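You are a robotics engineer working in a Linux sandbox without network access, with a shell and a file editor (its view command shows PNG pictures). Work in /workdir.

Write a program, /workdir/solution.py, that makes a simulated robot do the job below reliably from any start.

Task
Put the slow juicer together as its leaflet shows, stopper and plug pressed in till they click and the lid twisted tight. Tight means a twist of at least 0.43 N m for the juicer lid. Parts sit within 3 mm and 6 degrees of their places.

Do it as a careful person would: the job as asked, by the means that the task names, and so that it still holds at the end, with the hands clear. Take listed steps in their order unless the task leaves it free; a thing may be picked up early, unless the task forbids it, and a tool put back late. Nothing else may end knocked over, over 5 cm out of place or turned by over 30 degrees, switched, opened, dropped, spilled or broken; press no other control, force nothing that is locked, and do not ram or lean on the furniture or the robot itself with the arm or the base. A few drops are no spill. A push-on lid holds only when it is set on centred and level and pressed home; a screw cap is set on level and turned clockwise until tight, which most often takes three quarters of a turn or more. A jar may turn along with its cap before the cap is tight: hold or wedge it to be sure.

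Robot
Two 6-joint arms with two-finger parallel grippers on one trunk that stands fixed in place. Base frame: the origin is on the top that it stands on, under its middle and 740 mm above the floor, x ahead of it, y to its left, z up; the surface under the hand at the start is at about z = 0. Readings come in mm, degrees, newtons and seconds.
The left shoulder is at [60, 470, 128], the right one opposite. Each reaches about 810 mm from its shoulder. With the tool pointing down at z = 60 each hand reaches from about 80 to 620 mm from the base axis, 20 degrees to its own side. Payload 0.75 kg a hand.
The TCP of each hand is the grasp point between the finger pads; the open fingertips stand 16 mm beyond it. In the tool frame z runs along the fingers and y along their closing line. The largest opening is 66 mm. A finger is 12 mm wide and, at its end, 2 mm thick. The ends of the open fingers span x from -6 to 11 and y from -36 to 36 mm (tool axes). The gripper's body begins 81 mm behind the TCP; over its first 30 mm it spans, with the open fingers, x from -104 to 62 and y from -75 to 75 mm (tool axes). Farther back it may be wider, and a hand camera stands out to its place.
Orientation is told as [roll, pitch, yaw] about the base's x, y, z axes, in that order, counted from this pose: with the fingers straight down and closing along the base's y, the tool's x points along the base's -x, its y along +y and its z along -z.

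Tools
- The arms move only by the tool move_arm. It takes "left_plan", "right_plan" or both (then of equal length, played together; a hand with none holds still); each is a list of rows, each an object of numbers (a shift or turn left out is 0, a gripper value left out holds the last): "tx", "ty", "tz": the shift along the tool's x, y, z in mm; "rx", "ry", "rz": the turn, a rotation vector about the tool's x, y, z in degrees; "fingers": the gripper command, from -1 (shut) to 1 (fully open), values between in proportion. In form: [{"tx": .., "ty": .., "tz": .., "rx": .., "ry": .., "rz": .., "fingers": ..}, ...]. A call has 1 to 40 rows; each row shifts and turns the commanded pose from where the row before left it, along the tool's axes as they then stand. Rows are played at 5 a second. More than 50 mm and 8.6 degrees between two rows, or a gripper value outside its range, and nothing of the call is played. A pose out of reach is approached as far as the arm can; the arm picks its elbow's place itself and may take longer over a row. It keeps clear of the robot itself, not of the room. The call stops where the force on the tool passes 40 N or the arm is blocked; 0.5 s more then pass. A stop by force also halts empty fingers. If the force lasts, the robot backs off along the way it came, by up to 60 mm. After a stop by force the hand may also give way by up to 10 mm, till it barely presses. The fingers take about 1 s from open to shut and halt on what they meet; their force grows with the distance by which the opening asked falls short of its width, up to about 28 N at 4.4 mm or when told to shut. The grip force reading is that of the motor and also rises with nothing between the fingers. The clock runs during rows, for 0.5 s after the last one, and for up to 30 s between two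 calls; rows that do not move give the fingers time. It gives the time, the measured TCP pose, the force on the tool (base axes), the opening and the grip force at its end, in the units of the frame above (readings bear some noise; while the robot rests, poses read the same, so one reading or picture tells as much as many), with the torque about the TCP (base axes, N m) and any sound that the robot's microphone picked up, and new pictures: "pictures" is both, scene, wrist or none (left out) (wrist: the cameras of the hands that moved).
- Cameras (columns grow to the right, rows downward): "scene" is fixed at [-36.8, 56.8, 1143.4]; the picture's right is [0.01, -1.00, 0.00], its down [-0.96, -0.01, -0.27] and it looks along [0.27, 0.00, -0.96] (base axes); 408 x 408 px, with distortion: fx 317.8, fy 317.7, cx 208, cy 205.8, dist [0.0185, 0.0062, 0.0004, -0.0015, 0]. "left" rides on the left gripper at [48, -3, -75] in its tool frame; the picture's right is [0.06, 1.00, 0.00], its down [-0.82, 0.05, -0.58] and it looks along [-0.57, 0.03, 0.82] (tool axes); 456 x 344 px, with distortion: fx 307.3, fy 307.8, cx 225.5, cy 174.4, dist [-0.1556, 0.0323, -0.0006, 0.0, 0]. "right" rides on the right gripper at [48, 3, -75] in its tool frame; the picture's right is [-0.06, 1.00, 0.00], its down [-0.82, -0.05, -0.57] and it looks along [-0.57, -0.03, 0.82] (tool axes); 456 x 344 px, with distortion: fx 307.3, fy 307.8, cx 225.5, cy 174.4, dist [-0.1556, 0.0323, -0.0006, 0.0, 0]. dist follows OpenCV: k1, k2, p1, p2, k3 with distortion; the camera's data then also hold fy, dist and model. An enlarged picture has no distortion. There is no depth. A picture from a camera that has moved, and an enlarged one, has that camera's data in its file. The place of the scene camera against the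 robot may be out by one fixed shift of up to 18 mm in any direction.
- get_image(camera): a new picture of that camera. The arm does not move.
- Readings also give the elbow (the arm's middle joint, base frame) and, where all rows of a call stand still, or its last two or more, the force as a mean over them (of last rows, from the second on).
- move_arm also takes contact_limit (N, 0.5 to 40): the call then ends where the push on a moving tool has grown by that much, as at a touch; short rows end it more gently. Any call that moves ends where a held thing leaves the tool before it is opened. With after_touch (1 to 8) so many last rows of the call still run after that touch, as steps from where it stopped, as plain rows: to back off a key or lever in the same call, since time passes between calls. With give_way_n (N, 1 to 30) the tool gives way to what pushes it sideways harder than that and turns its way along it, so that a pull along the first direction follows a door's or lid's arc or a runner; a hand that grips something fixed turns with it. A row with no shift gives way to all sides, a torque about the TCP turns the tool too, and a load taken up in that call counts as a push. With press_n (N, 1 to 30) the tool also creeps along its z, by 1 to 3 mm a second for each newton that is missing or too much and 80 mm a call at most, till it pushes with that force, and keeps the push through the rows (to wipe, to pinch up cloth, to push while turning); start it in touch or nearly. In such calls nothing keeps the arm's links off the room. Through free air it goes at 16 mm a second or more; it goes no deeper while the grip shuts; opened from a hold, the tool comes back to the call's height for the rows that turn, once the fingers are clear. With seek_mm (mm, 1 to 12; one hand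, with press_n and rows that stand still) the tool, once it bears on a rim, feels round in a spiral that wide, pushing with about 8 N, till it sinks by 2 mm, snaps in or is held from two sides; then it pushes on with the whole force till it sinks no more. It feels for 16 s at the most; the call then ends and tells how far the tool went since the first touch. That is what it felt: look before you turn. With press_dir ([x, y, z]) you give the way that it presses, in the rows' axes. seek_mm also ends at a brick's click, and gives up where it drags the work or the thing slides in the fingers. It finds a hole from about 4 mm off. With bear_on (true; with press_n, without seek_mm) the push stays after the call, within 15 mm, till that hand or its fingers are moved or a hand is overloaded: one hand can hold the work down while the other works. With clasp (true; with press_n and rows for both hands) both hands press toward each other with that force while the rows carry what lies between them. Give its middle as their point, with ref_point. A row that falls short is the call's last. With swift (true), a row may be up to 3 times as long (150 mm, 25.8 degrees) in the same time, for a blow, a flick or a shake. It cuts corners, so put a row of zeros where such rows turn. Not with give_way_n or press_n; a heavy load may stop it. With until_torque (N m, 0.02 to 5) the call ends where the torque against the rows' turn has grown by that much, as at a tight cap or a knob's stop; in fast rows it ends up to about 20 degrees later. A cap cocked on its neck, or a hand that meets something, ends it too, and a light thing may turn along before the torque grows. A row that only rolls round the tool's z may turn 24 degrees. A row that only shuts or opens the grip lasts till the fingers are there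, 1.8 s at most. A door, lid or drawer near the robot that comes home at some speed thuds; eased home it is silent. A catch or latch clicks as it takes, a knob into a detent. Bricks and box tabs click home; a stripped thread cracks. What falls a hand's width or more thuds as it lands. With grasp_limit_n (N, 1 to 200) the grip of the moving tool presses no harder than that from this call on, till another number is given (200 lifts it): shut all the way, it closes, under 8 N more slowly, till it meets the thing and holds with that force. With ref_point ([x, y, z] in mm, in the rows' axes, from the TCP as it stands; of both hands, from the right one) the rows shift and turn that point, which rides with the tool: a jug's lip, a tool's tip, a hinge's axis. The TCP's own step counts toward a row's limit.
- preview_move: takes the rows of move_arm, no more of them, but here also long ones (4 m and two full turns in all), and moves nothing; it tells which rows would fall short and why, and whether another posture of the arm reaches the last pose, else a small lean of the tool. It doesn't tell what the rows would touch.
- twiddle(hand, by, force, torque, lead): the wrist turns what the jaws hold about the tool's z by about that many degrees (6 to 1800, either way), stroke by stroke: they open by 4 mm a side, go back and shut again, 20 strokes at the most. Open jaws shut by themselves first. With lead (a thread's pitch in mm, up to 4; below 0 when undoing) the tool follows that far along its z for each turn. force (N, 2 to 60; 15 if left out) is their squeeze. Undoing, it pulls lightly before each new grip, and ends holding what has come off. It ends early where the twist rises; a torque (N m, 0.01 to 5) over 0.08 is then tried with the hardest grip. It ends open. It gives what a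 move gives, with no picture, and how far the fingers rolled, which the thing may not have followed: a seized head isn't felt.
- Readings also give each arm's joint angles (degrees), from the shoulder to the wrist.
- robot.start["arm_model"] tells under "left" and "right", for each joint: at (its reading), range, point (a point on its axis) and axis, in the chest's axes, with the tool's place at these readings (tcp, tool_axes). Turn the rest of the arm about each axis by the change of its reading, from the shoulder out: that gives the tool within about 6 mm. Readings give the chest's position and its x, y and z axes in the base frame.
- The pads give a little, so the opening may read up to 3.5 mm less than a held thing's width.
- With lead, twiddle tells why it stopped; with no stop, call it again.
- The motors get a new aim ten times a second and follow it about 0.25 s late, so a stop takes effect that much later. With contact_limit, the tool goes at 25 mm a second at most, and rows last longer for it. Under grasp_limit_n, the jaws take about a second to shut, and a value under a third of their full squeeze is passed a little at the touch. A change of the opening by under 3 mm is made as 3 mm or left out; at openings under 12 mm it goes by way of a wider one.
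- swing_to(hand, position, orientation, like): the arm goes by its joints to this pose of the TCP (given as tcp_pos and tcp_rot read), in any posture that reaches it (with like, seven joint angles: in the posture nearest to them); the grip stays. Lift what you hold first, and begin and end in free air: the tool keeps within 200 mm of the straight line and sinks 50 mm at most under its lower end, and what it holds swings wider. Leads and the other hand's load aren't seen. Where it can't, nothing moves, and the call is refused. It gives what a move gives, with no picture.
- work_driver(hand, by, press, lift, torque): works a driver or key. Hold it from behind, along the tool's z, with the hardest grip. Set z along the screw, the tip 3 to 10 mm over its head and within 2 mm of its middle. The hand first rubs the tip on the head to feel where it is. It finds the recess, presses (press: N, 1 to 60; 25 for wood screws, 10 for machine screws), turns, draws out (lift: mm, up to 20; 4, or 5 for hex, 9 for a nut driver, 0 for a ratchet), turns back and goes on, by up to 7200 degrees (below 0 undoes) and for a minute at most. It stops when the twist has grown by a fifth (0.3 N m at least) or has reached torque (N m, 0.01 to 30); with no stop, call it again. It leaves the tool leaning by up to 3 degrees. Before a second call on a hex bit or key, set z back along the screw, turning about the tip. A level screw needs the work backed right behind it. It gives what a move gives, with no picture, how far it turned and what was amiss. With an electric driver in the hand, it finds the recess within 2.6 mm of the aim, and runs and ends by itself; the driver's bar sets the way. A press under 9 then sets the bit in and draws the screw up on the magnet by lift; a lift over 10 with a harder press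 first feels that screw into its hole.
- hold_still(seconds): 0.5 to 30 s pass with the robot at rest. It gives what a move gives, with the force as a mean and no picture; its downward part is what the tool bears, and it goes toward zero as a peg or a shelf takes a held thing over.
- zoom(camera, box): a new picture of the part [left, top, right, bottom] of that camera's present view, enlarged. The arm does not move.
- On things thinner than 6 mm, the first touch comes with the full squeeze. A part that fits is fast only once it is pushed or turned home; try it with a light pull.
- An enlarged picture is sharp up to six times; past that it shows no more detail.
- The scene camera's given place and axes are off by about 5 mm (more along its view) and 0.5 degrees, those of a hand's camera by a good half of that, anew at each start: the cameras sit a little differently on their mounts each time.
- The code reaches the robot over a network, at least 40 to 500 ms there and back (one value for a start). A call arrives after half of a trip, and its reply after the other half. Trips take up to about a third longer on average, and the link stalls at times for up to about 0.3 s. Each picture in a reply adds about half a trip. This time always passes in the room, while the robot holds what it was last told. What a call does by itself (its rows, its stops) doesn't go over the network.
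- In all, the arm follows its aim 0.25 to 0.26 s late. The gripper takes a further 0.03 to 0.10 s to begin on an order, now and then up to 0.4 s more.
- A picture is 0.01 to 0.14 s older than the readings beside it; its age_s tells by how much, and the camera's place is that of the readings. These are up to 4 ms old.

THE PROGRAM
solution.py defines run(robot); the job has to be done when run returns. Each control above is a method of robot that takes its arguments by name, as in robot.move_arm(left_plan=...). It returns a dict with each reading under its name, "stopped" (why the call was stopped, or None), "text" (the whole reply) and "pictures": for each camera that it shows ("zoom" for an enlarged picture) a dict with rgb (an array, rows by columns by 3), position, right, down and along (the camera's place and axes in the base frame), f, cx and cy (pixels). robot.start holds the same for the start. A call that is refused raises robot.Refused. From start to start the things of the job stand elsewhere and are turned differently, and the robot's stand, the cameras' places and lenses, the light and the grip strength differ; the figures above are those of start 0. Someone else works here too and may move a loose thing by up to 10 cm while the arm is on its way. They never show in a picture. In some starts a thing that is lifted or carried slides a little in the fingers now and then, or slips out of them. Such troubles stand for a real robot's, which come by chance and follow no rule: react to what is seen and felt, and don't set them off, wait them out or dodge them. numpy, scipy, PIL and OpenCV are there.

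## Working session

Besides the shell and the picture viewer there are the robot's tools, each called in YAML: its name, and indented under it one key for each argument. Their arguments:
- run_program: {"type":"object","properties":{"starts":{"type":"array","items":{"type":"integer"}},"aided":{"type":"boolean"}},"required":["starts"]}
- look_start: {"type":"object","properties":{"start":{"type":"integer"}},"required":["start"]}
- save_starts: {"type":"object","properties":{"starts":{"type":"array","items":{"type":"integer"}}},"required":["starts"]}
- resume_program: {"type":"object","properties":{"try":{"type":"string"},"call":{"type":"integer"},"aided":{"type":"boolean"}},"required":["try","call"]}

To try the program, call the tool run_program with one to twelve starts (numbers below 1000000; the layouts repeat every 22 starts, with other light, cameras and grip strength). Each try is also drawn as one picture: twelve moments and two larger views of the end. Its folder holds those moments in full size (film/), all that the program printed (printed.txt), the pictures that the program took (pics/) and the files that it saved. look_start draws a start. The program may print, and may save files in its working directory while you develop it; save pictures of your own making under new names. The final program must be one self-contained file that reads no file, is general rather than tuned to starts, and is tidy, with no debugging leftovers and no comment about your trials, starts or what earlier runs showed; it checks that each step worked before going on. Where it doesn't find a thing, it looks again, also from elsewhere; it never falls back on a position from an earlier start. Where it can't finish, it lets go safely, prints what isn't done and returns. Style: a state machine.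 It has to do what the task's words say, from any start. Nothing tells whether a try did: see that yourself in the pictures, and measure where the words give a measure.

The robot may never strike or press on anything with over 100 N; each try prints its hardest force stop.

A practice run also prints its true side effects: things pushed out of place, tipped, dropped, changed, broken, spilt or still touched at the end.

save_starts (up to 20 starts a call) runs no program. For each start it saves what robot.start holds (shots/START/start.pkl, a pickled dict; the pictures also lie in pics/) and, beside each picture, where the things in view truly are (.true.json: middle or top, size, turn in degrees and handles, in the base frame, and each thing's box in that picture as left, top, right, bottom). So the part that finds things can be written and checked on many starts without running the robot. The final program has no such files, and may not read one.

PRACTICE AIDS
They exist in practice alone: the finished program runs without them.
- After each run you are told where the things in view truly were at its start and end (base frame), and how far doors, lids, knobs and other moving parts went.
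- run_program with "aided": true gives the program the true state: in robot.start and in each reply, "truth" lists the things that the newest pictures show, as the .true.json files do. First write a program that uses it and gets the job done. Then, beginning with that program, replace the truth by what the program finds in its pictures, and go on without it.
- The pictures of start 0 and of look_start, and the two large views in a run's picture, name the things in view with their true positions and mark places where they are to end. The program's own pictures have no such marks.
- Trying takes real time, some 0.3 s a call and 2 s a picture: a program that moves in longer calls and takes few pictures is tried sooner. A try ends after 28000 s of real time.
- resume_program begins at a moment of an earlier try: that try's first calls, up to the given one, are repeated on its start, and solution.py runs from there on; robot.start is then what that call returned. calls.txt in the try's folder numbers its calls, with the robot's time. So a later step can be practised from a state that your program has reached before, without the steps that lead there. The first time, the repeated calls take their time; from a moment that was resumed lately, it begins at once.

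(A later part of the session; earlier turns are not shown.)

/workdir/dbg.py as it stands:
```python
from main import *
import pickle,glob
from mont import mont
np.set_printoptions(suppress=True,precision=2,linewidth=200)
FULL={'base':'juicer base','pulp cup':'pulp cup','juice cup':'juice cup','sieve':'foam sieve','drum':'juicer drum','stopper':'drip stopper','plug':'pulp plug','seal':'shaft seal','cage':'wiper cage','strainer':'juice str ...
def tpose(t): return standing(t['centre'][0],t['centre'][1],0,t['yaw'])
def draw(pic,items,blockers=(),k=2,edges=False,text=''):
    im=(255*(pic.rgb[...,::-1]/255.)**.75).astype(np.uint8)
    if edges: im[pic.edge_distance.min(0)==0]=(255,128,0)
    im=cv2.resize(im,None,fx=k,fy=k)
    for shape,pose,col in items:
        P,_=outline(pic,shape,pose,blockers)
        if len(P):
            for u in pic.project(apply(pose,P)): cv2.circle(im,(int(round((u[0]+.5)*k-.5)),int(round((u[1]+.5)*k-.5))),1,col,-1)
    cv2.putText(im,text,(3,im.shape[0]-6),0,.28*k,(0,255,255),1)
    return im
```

```bash
cd /workdir; ls; cat build.sh; wc -l src/*.py dev.py main.py
```

```text
__pycache__
build.sh
cal1.py
cal2.py
cal3.py
dbg.py
dev.py
edge.py
exp1.py
exp2.py
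exp3.py
exp4.py
exp5.py
exp6.py
exp7.py
geo1.py
geo2.py
geo3.py
geo4.py
geo5.py
kin.py
main.py
mont.py
pics
runs
shots
solution.py
src
start0
t_col.py
t_det.py
t_look.py
t_mos.py
t_plan.py
t_route.py
tmp
#!/bin/bash
cd /workdir; cat src/*.py > main.py
    96 src/a_maths.py
   225 src/b_shapes.py
   213 src/c_vision.py
   237 src/d_arm.py
   118 src/e_room.py
   205 src/f_parts.py
   145 src/g_scene.py
   486 src/h_job.py
   138 dev.py
  1725 main.py
  3588 total
```

```bash
cd /workdir; cat src/a_maths.py src/b_shapes.py
```

```text
"""Assembles the slow juicer in the order of its leaflet.

The scene camera finds the parts, the hand cameras calibrate both arms on the
juicer's base, and a state machine then picks, seats and checks one part after
the other. Lengths are in mm and angles in degrees; a pose is a 4x4 matrix.
"""
import itertools
import math
from dataclasses import dataclass, field

import cv2
import numpy as np
from scipy.optimize import least_squares
from scipy.spatial.transform import Rotation

# ---------------------------------------------------------------- poses

UP = np.array([0.0, 0.0, 1.0])
TOOL_DOWN = np.diag([-1.0, 1.0, -1.0, 1.0])


def shift(x=0.0, y=0.0, z=0.0):
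    pose = np.eye(4)
    pose[:3, 3] = x, y, z
    return pose


def spin(axis, angle):
    """A turn about the x, y or z axis (0, 1 or 2)."""
    c, s = math.cos(math.radians(angle)), math.sin(math.radians(angle))
    i, j = (axis + 1) % 3, (axis + 2) % 3
    pose = np.eye(4)
    pose[i, i], pose[i, j], pose[j, i], pose[j, j] = c, -s, s, c
    return pose


def screw(step):
    """The pose of a shift (first three values) and a rotation vector (last three)."""
    pose = shift(*step[:3])
    pose[:3, :3] = cv2.Rodrigues(np.radians(np.asarray(step[3:], float)))[0]
    return pose


def unscrew(pose):
    return np.r_[pose[:3, 3], Rotation.from_matrix(pose[:3, :3]).as_rotvec(degrees=True)]


def inverse(pose):
    back = np.eye(4)
    back[:3, :3] = pose[:3, :3].T
    back[:3, 3] = -back[:3, :3] @ pose[:3, 3]
    return back


def apply(pose, points):
    return np.asarray(points, float) @ pose[:3, :3].T + pose[:3, 3]


def norm(vectors):
    return np.linalg.norm(vectors, axis=-1)


def unit(vectors):
    return vectors / (norm(vectors)[..., None] + 1e-12)


def wrap(angle):
    return (angle + 180.0) % 360.0 - 180.0


def bearing(vector):
    return math.degrees(math.atan2(vector[1], vector[0]))


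def tilt(pose):
    return math.degrees(math.acos(min(1.0, max(-1.0, pose[2, 2]))))


def standing(x, y, z=0.0, yaw=0.0):
    return shift(x, y, z) @ spin(2, yaw)


def levelled(pose):
    """The pose after the least turn that makes its z axis upright."""
    axis = np.cross(pose[:3, 2], UP)
    level = screw(np.r_[0, 0, 0, unit(axis) * tilt(pose)]) @ pose
    level[:3, 3] = pose[:3, 3]
    return level


def between(first, last, share):
    pose = first @ screw(np.r_[0, 0, 0, unscrew(inverse(first) @ last)[3:] * share])
    pose[:3, 3] = first[:3, 3] + share * (last[:3, 3] - first[:3, 3])
    return pose


# ---------------------------------------------------------------- shapes

def circle(radius, z, x=0.0, angles=None):
    """Points and tangents of a level circle."""
    if angles is None:
        angles = np.linspace(0, 360, int(np.clip(radius * 3.2, 40, 110)), endpoint=False)
    c, s = np.cos(np.radians(angles)), np.sin(np.radians(angles))
    return np.c_[x + radius * c, radius * s, z + 0 * c], np.c_[-s, c, 0 * c]


def line(first, last):
    """Points and tangents of a straight edge."""
    first, last = np.array(first, float), np.array(last, float)
    count = max(3, int(norm(last - first) / 3))
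    points = first + np.linspace(0.1, 0.9, count)[:, None] * (last - first)
    return points, np.tile(unit(last - first), (count, 1))


class Shape:
    """A turned part: its sections in (radius, height) and the edges that show in a picture."""

    GRID = 0.25

    def __init__(self, sections, rims, curves=(), clear=False):
        corners = np.concatenate(sections)
        self.radius, self.height = corners.max(axis=0)
        self.bound = math.hypot(self.radius, self.height / 2)
        self.sections, self.clear = sections, clear
        self.keyed = bool(curves)
        body = np.zeros((int(self.height / self.GRID) + 5, int(self.radius / self.GRID) + 5), np.uint8)
        for section in sections:
            cv2.fillPoly(body, [np.round(np.array(section) / self.GRID + [0, 2]).astype(np.int32)], 1)
        self.body = cv2.erode(body, np.ones((3, 3))) > 0
        self.distance = cv2.distanceTransform(1 - np.pad(body, (0, 160)), cv2.DIST_L2, 5) * self.GRID
        edges = [circle(*rim) for rim in rims] + list(curves)
        self.points, self.tangents = (np.concatenate(column) for column in zip(*edges))
        self.skin = self.spread_over_faces(sections)
        self.sides = [(a, b) for section in sections for a, b in zip(section, section[1:]) if b[1] - a[1] > 8]

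    def edges(self, eye):
        """Points and tangents of the rims, and of the outline that the sides have for an eye in the part's frame."""
        edges, towards = [(self.points, self.tangents)], math.atan2(eye[1], eye[0])
        for (r0, z0), (r1, z1) in self.sides:
            cosine = (r0 + (r1 - r0) * (eye[2] - z0) / (z1 - z0)) / (math.hypot(*eye[:2]) + 1e-6)
            for angle in towards + np.arccos([cosine] * 2) * (1, -1) if abs(cosine) < 0.9 else ():
                c, s = math.cos(angle), math.sin(angle)
                edges.append(line((r0 * c, r0 * s, z0), (r1 * c, r1 * s, z1)))
        return (np.concatenate(column) for column in zip(*edges))

    def rests(self):
        """The poses in which the part can stay on a table: upright first, then on its side or upside down."""
        rows, columns = np.nonzero(self.body)
        middle = np.array([0, np.average(rows - 2, weights=columns) * self.GRID])
        corners = np.concatenate(self.sections).astype(np.float32)
        hull = cv2.convexHull(np.r_[corners, corners * np.float32((-1, 1))])[:, 0].astype(float)
        poses = [np.eye(4)]
        for first, last in zip(hull, np.roll(hull, -1, 0)):
            along = unit(last - first)
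            outward = np.array([along[1], -along[0]])
            if (not self.keyed and outward[0] >= 0 and outward[1] > -0.99 and norm(last - first) > 6
                    and (middle - first) @ along > -2 and (last - middle) @ along > -2):
                poses.append(shift(0, 0, outward @ first) @ spin(1, 90 + bearing(outward)))
        return poses

    @staticmethod
    def spread_over_faces(sections, count=160):
        """Points spread evenly over the surface, where its colour is read."""
        spots = np.concatenate([np.linspace(a, b, 2 + int(2 * math.dist(a, b)))[1:-1]
                                for section in sections
                                for a, b in zip(section, section[1:] + section[:1])])
        area = np.cumsum(spots[:, 0])
        radius, z = spots[np.searchsorted(area, (np.arange(count) + 0.5) / count * area[-1])].T
        angle = 2.39996 * np.arange(count)
        return np.c_[radius * np.cos(angle), radius * np.sin(angle), z]

    def look_up(self, table, points):
        rows, columns = table.shape
        row = np.clip(points[..., 2] / self.GRID + 2.5, 0, rows - 1).astype(int)
        radius = np.hypot(points[..., 0], points[..., 1])
        return table[row, np.minimum(radius / self.GRID + 0.5, columns - 1).astype(int)]

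    def blocks(self, points):
        """Which of these points, in the part's frame, stop a line of sight."""
        return self.look_up(self.body, points) & (not self.clear)

    def gap(self, points, hollow=False):
        """How far these points are from the part's envelope or, where they may enter it, from its walls."""
        gap = cylinder_gap(points, self.radius, 0, self.height)
        return np.maximum(gap, self.look_up(self.distance, points)) if hollow else gap


def cylinder_gap(points, radius, bottom, top):
    side = np.hypot(points[..., 0], points[..., 1]) - radius
    end = np.maximum(points[..., 2] - top, bottom - points[..., 2])
    return np.hypot(np.maximum(side, 0), np.maximum(end, 0)) + np.minimum(np.maximum(side, end), 0)


def box_gap(points, low, high):
    out = np.maximum(np.array(low, float) - points, points - np.array(high, float))
    return norm(np.maximum(out, 0)) + np.minimum(out.max(axis=-1), 0)


class Base(Shape):
    """The motor base. Its x axis points to the pulp side."""

    TRAY, DECK, ARCS, SHAFT, RING_X = 12.0, 105.0, 113.7, 138.0, 132.0
    OVAL = np.array([86.5, 66.7])

    def __init__(self):
        arc = np.r_[np.arange(21, 165, 3.0), np.arange(198, 340, 3.0)]
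        curves = [circle(r, z, 0, arc) for r in (58.7, 64) for z in (self.DECK - 0.3, self.ARCS)]
        for x in (-self.RING_X, self.RING_X):
            curves += [circle(r, z, x, np.arange(0, 360, 5.0)) for r, z in ((39.1, 16.2), (36.5, 16.2), (36.5, 12.4))]
        points, tangents = circle(1, self.TRAY, 0, np.arange(0, 360, 4.0))
        curves.append((points * [*self.OVAL, 1], unit(tangents * [*self.OVAL, 1])))
        super().__init__([[(58.7, 104), (64, 104), (64, self.ARCS), (58.7, self.ARCS)]], (), curves)
        self.skin = np.concatenate([circle(r, self.DECK + 0.5, 0, np.arange(0, 360, 30.0))[0] for r in (25, 45)])
        self.radius, self.height, self.bound, self.sides = 180.0, self.SHAFT, 195.0, []

    def blocks(self, points):
        z = points[..., 2]
        motor = (norm(points[..., :2] / (self.OVAL - 0.3)) < 1) & (z < self.DECK - 0.8) & (z > self.TRAY)
        radius = np.hypot(np.abs(points[..., 0]) - self.RING_X, points[..., 1])
        rings = (np.abs(radius - 37.8) < 1.1) & (z < 16) & (z > self.TRAY)
        shaft = (norm(points[..., :2]) < 6) & (z < self.SHAFT) & (z > self.TRAY)
        return motor | rings | shaft | (self.look_up(self.body, points) & (np.abs(points[..., 1]) > 15))

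    def gap(self, points, hollow=False):
        core = points.copy()
        core[..., 0] -= np.clip(core[..., 0], -20, 20)
        return np.minimum.reduce([cylinder_gap(core, 67, 0, self.DECK - 3),
                                  np.maximum(cylinder_gap(points, 64, 0, self.ARCS), 58 - norm(points[..., :2])),
                                  cylinder_gap(points, 7, 0, self.SHAFT),
                                  box_gap(points, (-180, -72, 0), (180, 72, 14))])


class Drum(Shape):
    """The clear drum with its two black spouts. Its x axis points to the pulp side."""

    JUICE_X, PULP_X, SOCKET, FLOOR = -78.0, 80.0, 22.5, 5.0

    def __init__(self, rims):
        curves = [circle(r, self.SOCKET, x) for x, radii in ((self.JUICE_X, (7.5, 11.25)), (self.PULP_X, (11.5, 15.25)))
                  for r in radii]
        self.spouts = (((-118, -11, 0), (-58, 11, 14)), ((58, -17, 0), (118, 17, 14)))
        for side, half in ((-1, 11), (1, 17)):
            for z in (1.5, 12.5):
                curves += [line((side * 92, y, z), (side * 116, y, z)) for y in (-half, half)]
                curves.append(line((side * 118, 2 - half, z), (side * 118, half - 2, z)))
        super().__init__([[(7.5, 0), (58, 0), (58, 50), (54.2, 50), (54.2, 5), (7.5, 5)]], rims, curves, clear=True)
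        self.bound = 122.0

    def blocks(self, points):
        return np.minimum(*(box_gap(points, *spout) for spout in self.spouts)) < -0.6

    def gap(self, points, hollow=False):
        wall = super().gap(points)
        if hollow:
            wall = np.maximum(wall, 54.2 - norm(points[..., :2]))
        return np.minimum.reduce([wall] + [box_gap(points, *spout) for spout in self.spouts])


def bung(head, stem):
    return Shape([[(0, 0), (stem, 0), (stem, 9), (head, 9), (head, 20), (head - 2, 22), (0, 22)]],
                 [(head - 2, 22), (head, 20), (head, 9), (stem, 0)])


CUP = Shape([[(0, 0), (33, 0), (36, 70), (32.9, 70), (30.3, 3), (0, 3)]],
            [(36, 70), (32.9, 70), (33, 0), (30.3, 3)])
SPOUTS = Drum([])
SHAPES = {
    "base": Base(),
    "pulp cup": CUP,
    "juice cup": CUP,
    "sieve": Shape([[(0, 0), (24.8, 0), (31.4, 14), (37, 14), (37, 24), (30.25, 24), (27.25, 21),
                     (27.25, 13.5), (23, 4), (0, 4)]],
                   [(37, 24), (37, 14), (27.25, 21), (27.25, 13.5), (23, 4), (24.8, 0)]),
    "drum": Drum([(58, 50), (54.2, 50), (58, 0), (54.2, 5), (7.5, 5)]),
    "stopper": bung(10, 6.8),
    "plug": bung(14, 10.8),
    "seal": Shape([[(6.5, 0), (12, 0), (12, 7.5), (10.5, 9), (6.5, 9)]],
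                  [(6.5, 9), (12, 7.5), (12, 0), (6.5, 0)]),
    "cage": Shape([[(43, 0), (52.5, 0), (52.5, 8), (43, 8)], [(43, 45.5), (47.5, 45.5), (47.5, 55), (43, 55)]],
                  [(47.5, 55), (43, 55), (47.5, 45.5), (43, 45.5), (52.5, 8), (43, 8), (52.5, 0), (43, 0)]),
    "strainer": Shape([[(12.6, 0), (28.8, 0), (28.8, 5), (27.6, 5), (38.5, 55), (41.5, 55), (41.5, 65), (37, 65),
                        (37, 55), (26, 5), (12.6, 5)]],
                      [(41.5, 65), (37, 65), (41.5, 55), (37, 55), (28.8, 0), (12.6, 5)]),
    "auger": Shape([[(0, 0), (19, 0), (24, 46), (6.75, 56), (6.75, 68), (0, 69)]],
                   [(6.75, 68), (6.75, 56), (24, 46), (19, 0)]),
    "lid": Shape([[(58.7, 0), (63.5, 0), (63.5, 10), (62.5, 10), (62.5, 36), (21.7, 36), (21.7, 91.5), (18, 91.5),
                   (18, 31.5), (54, 31.5), (54, 10), (58.7, 10)]],
                 [(62.6, 36), (62.6, 10), (63.4, 0), (21.7, 91.2), (18, 91.2), (21.7, 36), (18, 36)], clear=True),
    "hopper": Shape([[(22.5, 0), (26, 0), (26, 12), (48, 24), (48, 35), (43.5, 35), (43.5, 25), (17.7, 15),
                      (17.7, 12), (22.5, 12)]],
                    [(48, 35), (43.5, 35), (48, 24), (43.5, 25), (17.7, 15)]),
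    "pusher": Shape([[(0, 0), (16.8, 0), (16.8, 46), (22, 46), (22, 50), (12, 50), (12.3, 77), (10, 80), (0, 80)]],
                    [(10, 80), (12.3, 77), (22, 50), (12, 50), (16.8, 0)]),
}
# Logarithms of red over green, of blue over green, and of the lightness over the table's.
COLOURS = {
    "base": (0.04, -0.04, 0.70), "pulp cup": (0.04, -0.02, -0.44), "juice cup": (-0.44, -0.89, -0.49),
    "sieve": (0.03, -0.04, 0.39), "drum": (0.08, -0.09, 0.02), "stopper": (1.15, -0.12, -0.37),
    "plug": (0.21, -1.18, 0.09), "seal": (0.62, -0.78, -0.26), "cage": (-0.76, -0.09, -0.20),
    "strainer": (0.08, -0.07, -1.02), "auger": (0.48, -0.42, -0.47), "lid": (0.01, -0.06, 0.11),
    "hopper": (0.06, -0.07, 0.56), "pusher": (0.24, -0.11, -0.76), "leaflet": (0.08, -0.08, 0.35),
}


class Fingers:
    """Both fingers in the tool frame, a little enlarged, as they hide things from the hand's camera."""

    height, bound = 0.0, 95.0

    def __init__(self, opening):
        self.half = opening / 2

    def blocks(self, points):
        depth = 16 - points[..., 2]
        out = np.abs(points[..., 1]) - self.half
        thick = np.interp(depth, (0, 16, 31, 43, 56), (1.5, 8, 17, 22, 26))
        wide = np.interp(depth, (0, 45, 58), (6, 20, 28))
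        return ((depth > -2) & (depth < 75) & (out > 0.1 * depth - 2.5) & (out < thick + 3)
                & (np.abs(points[..., 0] - 2.5) < wide + 2))
```

```bash
cd /workdir; cat src/c_vision.py src/d_arm.py
```

```text
# ---------------------------------------------------------------- pictures

def camera_pose(shot):
    pose = shift(*shot["position"])
    left, _, right = np.linalg.svd(np.array([shot["right"], shot["down"], shot["along"]], float).T)
    pose[:3, :3] = left @ right
    return pose


class Picture:
    """A camera picture with the camera's pose, its edges by direction and its colours."""

    BINS = 12

    def __init__(self, shot, pose=None, blockers=()):
        self.rgb = shot["rgb"]
        self.pose = camera_pose(shot) if pose is None else pose
        self.focal = np.array([shot["f"], shot.get("fy") or shot["f"]], float)
        self.centre = np.array([shot["cx"], shot["cy"]], float)
        self.lens = shot.get("dist")
        self.size = np.array(self.rgb.shape[1::-1])
        self.blockers = list(blockers)
        self.plain = cv2.GaussianBlur(self.rgb.astype(np.float32) / 255, (0, 0), 0.9)
        self.linear = cv2.GaussianBlur((self.rgb.astype(np.float32) / 255) ** 2, (0, 0), 0.8)
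        self.edge_distance = self.find_edges()

    def find_edges(self):
        """For each direction, how far every pixel is from an edge that runs this way."""
        soft = cv2.GaussianBlur(np.sqrt(self.plain + 0.03), (0, 0), 0.7)
        dx, dy = cv2.Sobel(soft, -1, 1, 0), cv2.Sobel(soft, -1, 0, 1)
        xx, xy, yy = (dx * dx).sum(2), (dx * dy).sum(2), (dy * dy).sum(2)
        angle = 0.5 * np.arctan2(2 * xy, xx - yy)
        size = 1000 * np.sqrt((xx + yy + np.hypot(xx - yy, 2 * xy)) / 2)
        floor = float(np.clip(1.8 * np.median(size), 35, 70))
        edges = cv2.Canny((size * np.cos(angle)).astype(np.int16), (size * np.sin(angle)).astype(np.int16),
                          floor, 1.7 * floor, L2gradient=True) > 0
        maps = []
        for k in range(self.BINS):
            along = np.abs((angle / np.pi * self.BINS - k + self.BINS / 2) % self.BINS - self.BINS / 2) < 1.1
            maps.append(cv2.distanceTransform((~(edges & along)).astype(np.uint8), cv2.DIST_L2, 3))
        return np.minimum(np.array(maps), 60).astype(np.float16)

    def project(self, points):
        local = (np.asarray(points, float) - self.pose[:3, 3]) @ self.pose[:3, :3]
        flat = np.clip(local[..., :2] / np.maximum(local[..., 2:], 1e-3), -1.6, 1.6)
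        if self.lens is not None:
            k1, k2, p1, p2, k3 = self.lens
            x, y, rr = flat[..., 0], flat[..., 1], (flat ** 2).sum(-1)
            gain = 1 + rr * (k1 + rr * (k2 + rr * k3))
            flat = np.stack([x * gain + 2 * p1 * x * y + p2 * (rr + 2 * x * x),
                             y * gain + 2 * p2 * x * y + p1 * (rr + 2 * y * y)], -1)
        return flat * self.focal + self.centre

    def normals(self, points, tangents):
        along = unit(self.project(points + 0.1 * tangents) - self.project(points))
        return np.c_[along[:, 1], -along[:, 0]]

    def scale(self, point):
        """Pixels per mm at this point."""
        return self.focal[0] / max(norm(point - self.pose[:3, 3]), 1.0)

    def holds(self, points, margin=4):
        pixels = self.project(points)
        return ((pixels > margin) & (pixels < self.size - 1 - margin)).all(-1)

    def sees(self, points, blockers):
        """Which points lie in the picture with nothing known between them and the camera."""
        seen = self.holds(points)
        rays = self.pose[:3, 3] - points
        length, rays = norm(rays), unit(rays)
        for shape, pose in [*blockers, *self.blockers]:
            middle = apply(pose, (0, 0, shape.height / 2)) - points
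            nearest = (middle * rays).sum(1)
            near = seen & (norm(middle - nearest[:, None] * rays) < shape.bound) & (nearest > -shape.bound)
            if near.any():
                steps = np.maximum(nearest[near] - shape.bound, 0.8)[:, None] + np.arange(0, 2 * shape.bound, 1.5)
                back = np.linalg.inv(pose)
                path = apply(back, points[near])[:, None] + steps[..., None] * (rays[near] @ back[:3, :3].T)[:, None]
                seen[near] = ~(shape.blocks(path) & (steps < length[near, None] - 15)).any(1)
        return seen

    def index(self, pixels):
        column, row = np.moveaxis(np.clip(pixels + 0.5, 0, self.size - 1).astype(np.int32), -1, 0)
        return row, column

    def nearness(self, pixels, normals, tolerance):
        """From 1 on an edge of the right direction down to 0 far from any."""
        bins = np.round(np.arctan2(normals[:, 1], normals[:, 0]) / np.pi * self.BINS).astype(int) % self.BINS
        distance = self.edge_distance[(bins, *self.index(pixels))].astype(np.float32)
        return 1 / (1 + (distance / tolerance) ** 2)

    def edge_offsets(self, pixels, normals, reach):
        """The way along each normal to the best edge within reach, and whether there is one."""
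        steps = np.arange(-reach - 1, reach + 1.01, 0.5)
        spots = (pixels[:, None] + steps[:, None] * normals[:, None]).astype(np.float32)
        profile = cv2.remap(self.linear, spots, None, cv2.INTER_LINEAR, borderMode=cv2.BORDER_REPLICATE)
        slope, steps = norm(profile[:, 2:] - profile[:, :-2]), steps[1:-1]
        contrast = slope / (profile[:, 1:-1].mean(2) + 0.01) ** 0.75
        peaks = np.zeros_like(slope)
        peaks[:, 1:-1] = contrast[:, 1:-1] * ((slope[:, 1:-1] >= slope[:, 2:]) & (slope[:, 1:-1] > slope[:, :-2]))
        best = np.clip(np.argmax(np.sqrt(peaks) * np.exp(-(steps / reach) ** 2), 1), 1, len(steps) - 2)
        each = np.arange(len(pixels))
        before, top, after = (slope[each, best + k] for k in (-1, 0, 1))
        fine = np.clip(0.25 * (before - after) / (before - 2 * top + after - 1e-9), -0.25, 0.25)
        return steps[best] + fine, peaks[each, best] > 0.035


@dataclass
class Fit:
    pose: np.ndarray
    support: float = 0.0
    seen: float = 0.0
    merit: float = -1.0
    information: np.ndarray = None


def moved(pose, frame, step):
    return frame @ screw(step) @ inverse(frame) @ pose


def pixel_rates(picture, points, frame):
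    """Pixels of the points, and how they change with each shift and turn in this frame."""
    pixels = picture.project(points)
    moves = [np.broadcast_to(frame[:3, k], points.shape) for k in range(3)]
    moves += [np.radians(np.cross(frame[:3, k], points - frame[:3, 3])) for k in range(3)]
    return pixels, np.array([(picture.project(points + 0.01 * move) - pixels) / 0.01 for move in moves])


def outline(picture, shape, pose, blockers):
    """The shape's edge points and tangents that show in the picture, in the shape's frame."""
    points, tangents = shape.edges(apply(np.linalg.inv(pose), picture.pose[:3, 3]))
    seen = picture.sees(apply(pose, points), [(shape, pose), *blockers])
    return points[seen], tangents[seen]


def refine(pictures, shape, guess, frame, spread, step, blockers):
    """Least squares on the nearest edges, starting from a step away from the guess."""
    loose = 1 / np.maximum(spread, 1e-3) ** 2
    step = step.copy()
    for reach in (3.5, 2.5, 2, 1.5, 1.5):
        pose = moved(guess, frame, step)
        if reach > 2:
            outlines = [outline(picture, shape, pose, blockers) for picture in pictures]
        information, pull, hits = np.zeros((6, 6)), np.zeros(6), []
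        for picture, (points, tangents) in zip(pictures, outlines):
            if len(points) < 8:
                continue
            points = apply(pose, points)
            normals = picture.normals(points, tangents @ pose[:3, :3].T)
            pixels, rates = pixel_rates(picture, points, frame @ shift(*step[:3]))
            offsets, found = picture.edge_offsets(pixels, normals, reach)
            rates = (rates * normals).sum(2)
            noise = math.hypot(0.3, 0.12 * picture.scale(points.mean(0)))
            weight = found / (1 + (offsets / max(noise, reach / 3.5)) ** 2) / noise ** 2 / 4
            information += (rates * weight) @ rates.T
            pull += (rates * weight) @ offsets
            hits.append(picture.nearness(pixels, normals, 1.0 + noise))
        if not hits:
            return Fit(guess)
        step += np.linalg.solve(information + np.diag(loose), pull - loose * step)
    hits = np.concatenate(hits)
    merit = hits.mean() * len(hits) / (len(hits) + 15) - 0.004 * (loose * step ** 2).sum()
    return Fit(moved(guess, frame, step), float(np.mean(hits > 0.5)), len(hits) / len(shape.points), merit, information)


def fit(pictures, shape, guess, spread, frame=None, blockers=(), tries=3):
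    """The pose near the guess that best explains the pictures' edges.

    spread is the guess's uncertainty: three shifts and three turns in frame (the guess's own if left out).
    """
    frame = guess if frame is None else frame
    spread = np.array(spread, float)
    random = np.random.default_rng(0)
    views = []
    for picture in pictures:
        points, tangents = outline(picture, shape, guess, blockers)
        if len(points) >= 8:
            every = 1 + len(points) // 130
            points = apply(guess, points[::every])
            views.append((picture, picture.normals(points, tangents[::every] @ guess[:3, :3].T),
                          *pixel_rates(picture, points, frame)))
    if not views:
        return Fit(guess)
    across = np.concatenate([(rates * normals).sum(2) for _, normals, _, rates in views], 1)
    metric = across @ across.T / across.shape[1]

    def scores(steps, tolerance):
        near = [picture.nearness(pixels + np.tensordot(steps, rates, 1), normals, tolerance)
                for picture, normals, pixels, rates in views]
        return np.concatenate(near, 1).mean(1) - 0.004 * ((steps / np.maximum(spread, 1e-3)) ** 2).sum(1)

    def apart(steps, step):
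        return np.sqrt((((steps - step) @ metric) * (steps - step)).sum(-1))

    width = math.sqrt(np.diag(metric) @ spread ** 2)
    steps = random.normal(size=(6000, 6)) * spread * 1.2
    steps[0] = 0
    tolerance = max(1.5, width / 7)
    while True:
        ranked, leaders = steps[np.argsort(-scores(steps, tolerance))[:600]], []
        while len(ranked) and len(leaders) < (12 if tolerance > 1.5 else tries):
            leaders.append(ranked[0])
            ranked = ranked[apart(ranked, ranked[0]) > 1.2 * tolerance]
        if tolerance <= 1.5:
            break
        scatter = np.linalg.inv(metric / (0.8 * tolerance) ** 2 + np.diag(2 / np.maximum(spread, 1e-4) ** 2))
        jitter = random.normal(size=(200, 6)) @ np.linalg.cholesky(scatter).T
        steps = (np.array(leaders)[:, None] + jitter).reshape(-1, 6)
        tolerance = max(1.5, tolerance * 0.6)
    return max((refine(pictures, shape, guess, frame, spread, step, blockers) for step in leaders),
               key=lambda found: found.merit)


# ---------------------------------------------------------------- arms

class Trouble(Exception):
    """A step did not work; the state machine decides what follows."""


JOINT_AXES = (2, 1, 1, 2, 1, 2)
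LINKS = (shift(), shift(), shift(60, 0, 300), shift(0, 0, 300), shift(), shift())
HAND = 199.7
LOWEST = np.array([-170, -98, 14, -100, 14, -168.0])
HIGHEST = np.array([170, 65, 168, 100, 122, 168.0])
STIFFNESS = np.radians([43, 265, 227, 10.4, 37, 10.4]) * 1000    # N mm per degree
FINGERTIPS = np.array([2.5, 0.0, 16.0])
ROW_KEYS = ("tx", "ty", "tz", "rx", "ry", "rz")


def chain(joints):
    """The frames of the six joints and of the tool, from the shoulder."""
    frames = [np.eye(4)]
    for link, axis, angle in zip(LINKS, JOINT_AXES, joints):
        frames.append(frames[-1] @ link @ spin(axis, angle))
    return frames[1:] + [frames[-1] @ shift(0, 0, HAND)]


def solve(pose):
    """The elbow-up joint angles for a tool pose from the shoulder; a pose too far away stretches the arm."""
    x, y, z = pose[:3, 3] - HAND * pose[:3, 2]
    reach, upper = math.hypot(x, y), math.hypot(60, 300)
    span = max(math.hypot(reach, z), 10.0)
    fold = math.acos(min(1.0, (upper ** 2 + span ** 2 - 300 ** 2) / (2 * upper * span)))
    rise = math.atan2(reach, z) - fold
    forearm = math.degrees(math.atan2(reach - upper * math.sin(rise), z - upper * math.cos(rise)))
    waist, shoulder = bearing((x, y)), math.degrees(rise - math.atan2(60, 300))
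    wrist = (spin(2, waist) @ spin(1, forearm)).T @ pose
    return np.array([waist, shoulder, forearm - shoulder, bearing(wrist[:2, 2]), tilt(wrist),
                     bearing((-wrist[2, 0], wrist[2, 1]))])


class Arm:
    """One arm: its calibrated kinematics, and moves that allow for the sag and friction of its joints."""

    def __init__(self, robot, side):
        self.robot, self.side = robot, side
        self.outward = 1 if side == "left" else -1
        self.shoulder = shift(60, 470 * self.outward, 128)
        self.sounds = ""
        self.calibrate(np.zeros(18))
        self.note(robot.start)
        self.mount = inverse(self.reading) @ camera_pose(robot.start["pictures"][side])
        self.lose_track()

    def calibrate(self, errors):
        """Takes the errors of the six joints, of the arm's stand and of the camera's mount."""
        self.errors = np.array(errors)
        self.stand = self.shoulder @ screw(errors[6:12])
        self.mount_error = screw(errors[12:])

    def note(self, reply):
        turn = Rotation.from_euler("xyz", reply[f"{self.side}_tcp_rot"], degrees=True).as_rotvec(degrees=True)
        self.reading = screw(np.r_[reply[f"{self.side}_tcp_pos"], turn]) @ TOOL_DOWN
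        self.joints = solve(inverse(self.shoulder) @ self.reading)
        self.opening = reply[f"{self.side}_opening"]
        self.sounds += str(reply.get("heard") or "")
        self.reply = reply

    @property
    def empty(self):
        return self.opening < 0.8

    def frames(self, joints):
        return [self.stand @ frame for frame in chain(joints + self.errors[:6])]

    def tool(self, joints=None):
        return self.stand @ chain((self.joints if joints is None else joints) + self.errors[:6])[-1]

    def camera(self, joints=None):
        return self.tool(joints) @ self.mount @ self.mount_error

    def reach(self, pose, spare=0.0):
        """The joint readings at which the tool truly has this pose, or None."""
        joints = solve(inverse(self.stand) @ pose) - self.errors[:6]
        return joints if ((joints > LOWEST + spare) & (joints < HIGHEST - spare)).all() else None

    def look(self):
        shot = self.robot.get_image(camera=self.side)["pictures"][self.side]
        return Picture(shot, self.camera(), [(Fingers(self.opening), self.tool())])

    @staticmethod
    def trailing(joints):
        """How far each joint rests from its command through weight, and through friction against its motion."""
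        reach = norm(chain(joints)[3][:2, 3])
        return (np.array([0, 0.65 - 0.0036 * reach, -0.1, 0, 0, 0]),
                np.array([0.13, 0.45 + 0.0014 * reach, 0.45, 0.1, 0.2, 0.1]))

    def order(self, joints):
        """The pose to command so that the joints come to rest at these readings."""
        sag, friction = self.trailing(joints)
        return self.shoulder @ chain(joints + sag + friction * self.slack + self.trim)[-1]

    def pushing(self, point):
        """The force with which the shoulder, beyond its friction, pushes down at a point that rides with the tool."""
        lead = self.aim + self.trim - self.joints + self.trailing(self.aim)[1] * (self.slack - 1)
        return lead[1] * STIFFNESS[1] / norm((apply(self.tool(), point) - self.stand[:3, 3])[:2])

    def lose_track(self):
        self.aim, self.slack, self.trim = self.joints, np.zeros(6), np.zeros(6)
        self.command, self.exact = self.reading, False

    def synchronise(self):
        """Makes the commanded pose known again, if a call has changed it by itself."""
        if self.exact:
            return
        self.lose_track()
        pose = self.order(self.aim)
        turn = Rotation.from_matrix((pose @ TOOL_DOWN)[:3, :3]).as_euler("xyz", degrees=True)
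        self.note(self.robot.swing_to(hand=self.side, position=pose[:3, 3].tolist(), orientation=turn.tolist(),
                                      like=list(self.reply[f"{self.side}_joint angles"])))
        self.command, self.exact = pose, True

    def play(self, rows, **options):
        for first in range(0, len(rows), 40):
            self.note(self.robot.move_arm(**{f"{self.side}_plan": rows[first:first + 40]}, **options))
            if self.reply["stopped"]:
                self.lose_track()
                raise Trouble(f"the {self.side} arm {self.reply['stopped']}")

    def rows(self, path, stride=48.0):
        """One row or more for each of these joint readings."""
        rows = []
        for joints in path:
            self.slack = np.clip(self.slack + (joints - self.aim) / (0.06, 0.5, 0.2, 0.2, 0.2, 0.2), -1, 1)
            self.aim, first, last = joints, self.command, self.order(joints)
            step = unscrew(inverse(first) @ last)
            count = 1 + int(max(norm(step[:3]) / stride, norm(step[3:]) / 8.3))
            for k in range(count):
                pose = between(first, last, (k + 1) / count)
                rows.append(dict(zip(ROW_KEYS, unscrew(inverse(self.command) @ pose).tolist())))
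                self.command = pose
        return rows

    def follow(self, path, opening=None):
        rows = self.rows(path) + [{}]
        if opening is not None:
            rows[0]["fingers"] = opening / 33 - 1
        self.play(rows)

    def slide(self, pose, step=12.0, opening=None):
        """Moves straight to a pose, in rows of so many mm."""
        if self.reach(pose, -4) is None:
            raise Trouble(f"the {self.side} arm does not reach there")
        first = self.tool(self.aim)
        way = unscrew(inverse(first) @ pose)
        count = 1 + int(max(norm(way[:3]), 4 * norm(way[3:])) / step)
        self.follow([solve(inverse(self.stand) @ between(first, pose, (k + 1) / count)) - self.errors[:6]
                     for k in range(count)], opening)

    def correct(self, pose):
        """Slides to a pose from where the tool really is, so that the joints' trailing so far is made up for."""
        self.trim += self.aim - self.joints
        self.aim = self.joints
        self.slide(pose, 4)

    def miss(self, pose, point):
        """The way from a point that rides with the tool to its place at this pose."""
        return apply(pose, point) - apply(self.tool(), point)

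    def nudge(self, point, miss):
        """Adds a small level correction by the waist and wrist, whose friction is least."""
        share = np.array([1, 0, 0, 0.5, 1, 0])
        rates = np.array([self.miss(self.tool(self.joints + step), point) for step in np.diag(share)])[:, :2]
        step = 0.8 * share * (rates @ np.linalg.solve(rates.T @ rates + 0.3 * np.eye(2), miss[:2]))
        self.slack = np.clip(self.slack + step / (0.08, 1, 1, 0.3, 0.3, 1), -1, 1)
        self.trim += step

    def settle(self, pose, point, tolerance=0.5):
        """Brings a point that rides with the tool straight over or under its place at this pose."""
        for _ in range(7):
            if norm(self.miss(pose, point)[:2]) < tolerance:
                break
            self.nudge(point, self.miss(pose, point))
            self.follow([self.aim])

    def sink(self, pose, point, stride=3.5, force=6.0):
        """Lowers the tool to a pose in short steps, or till it bears with this force; returns the height left."""
        steered = np.zeros(2)
        for _ in range(40):
            miss = self.miss(pose, point)
            if miss[2] > -0.7:
                break
            wanted = steered + miss[:2]
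            wanted *= 5 / max(5.0, norm(wanted))
            self.nudge(point, wanted - steered)
            steered, step = wanted, min(stride, max(1.5, 0.3 - miss[2]))
            self.slide(shift(0, 0, (apply(self.tool(self.aim), point) - apply(pose, point))[2] - step) @ pose, 2.5)
            if self.pushing(point) > force and self.miss(pose, point)[2] - miss[2] < 0.4 * step:
                break
        return -self.miss(pose, point)[2]

    def come_down(self, pose, point, clear, tolerance, stride=3.5):
        """From at least 11 mm higher, lines up at a clear height above a pose and sinks; returns the height left."""
        self.correct(shift(0, 0, clear + 7) @ pose)
        self.sink(shift(0, 0, clear) @ pose, point)
        self.settle(pose, point, tolerance)
        return self.sink(pose, point, stride)

    def rise(self, height):
        self.aim, self.trim = self.joints, np.zeros(6)
        self.slide(shift(0, 0, height) @ self.tool(), 5)

    def bear_down(self, point, force, turn=0.0):
        """Pushes straight down at a point that rides with the tool, and turns about it; returns how far it sank."""
        spot = apply(self.tool(), point)
        aim = self.reach(standing(*spot, turn) @ shift(*-spot) @ self.tool(), -4)
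        if aim is None:
            raise Trouble(f"the {self.side} arm does not reach there")
        self.trim = np.array([frame[:3, axis] @ np.cross(spot - frame[:3, 3], -force * UP)
                              for frame, axis in zip(self.frames(aim), JOINT_AXES)]) / STIFFNESS
        self.aim, self.slack = aim, np.clip(self.trim / 0.2, -1, 1)
        self.play(self.rows([aim], 5) + [{}, {}])
        return spot[2] - apply(self.tool(), point)[2]

    def press(self, force):
        """Lets the arm's own control push straight down with this force for a while."""
        down = self.tool()[:3, :3].T @ -UP
        self.note(self.robot.move_arm(**{f"{self.side}_plan": [{}] * 12}, press_n=force, press_dir=down.tolist()))
        self.lose_track()

    def roll(self, angle):
        """Turns the last joint; returns the torque against a clockwise turn, seen from above."""
        count = 1 + int(abs(angle) / 8)
        self.follow([self.aim + (0, 0, 0, 0, 0, angle * (k + 1) / count) for k in range(count)])
        return self.reply[f"{self.side}_wrist_torque"][2]

    def grip(self, opening, force=200):
        """Sets the fingers to an opening, or shuts them with a limited force."""
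        self.play([{"fingers": opening / 33 - 1}, {}], grasp_limit_n=force)
```

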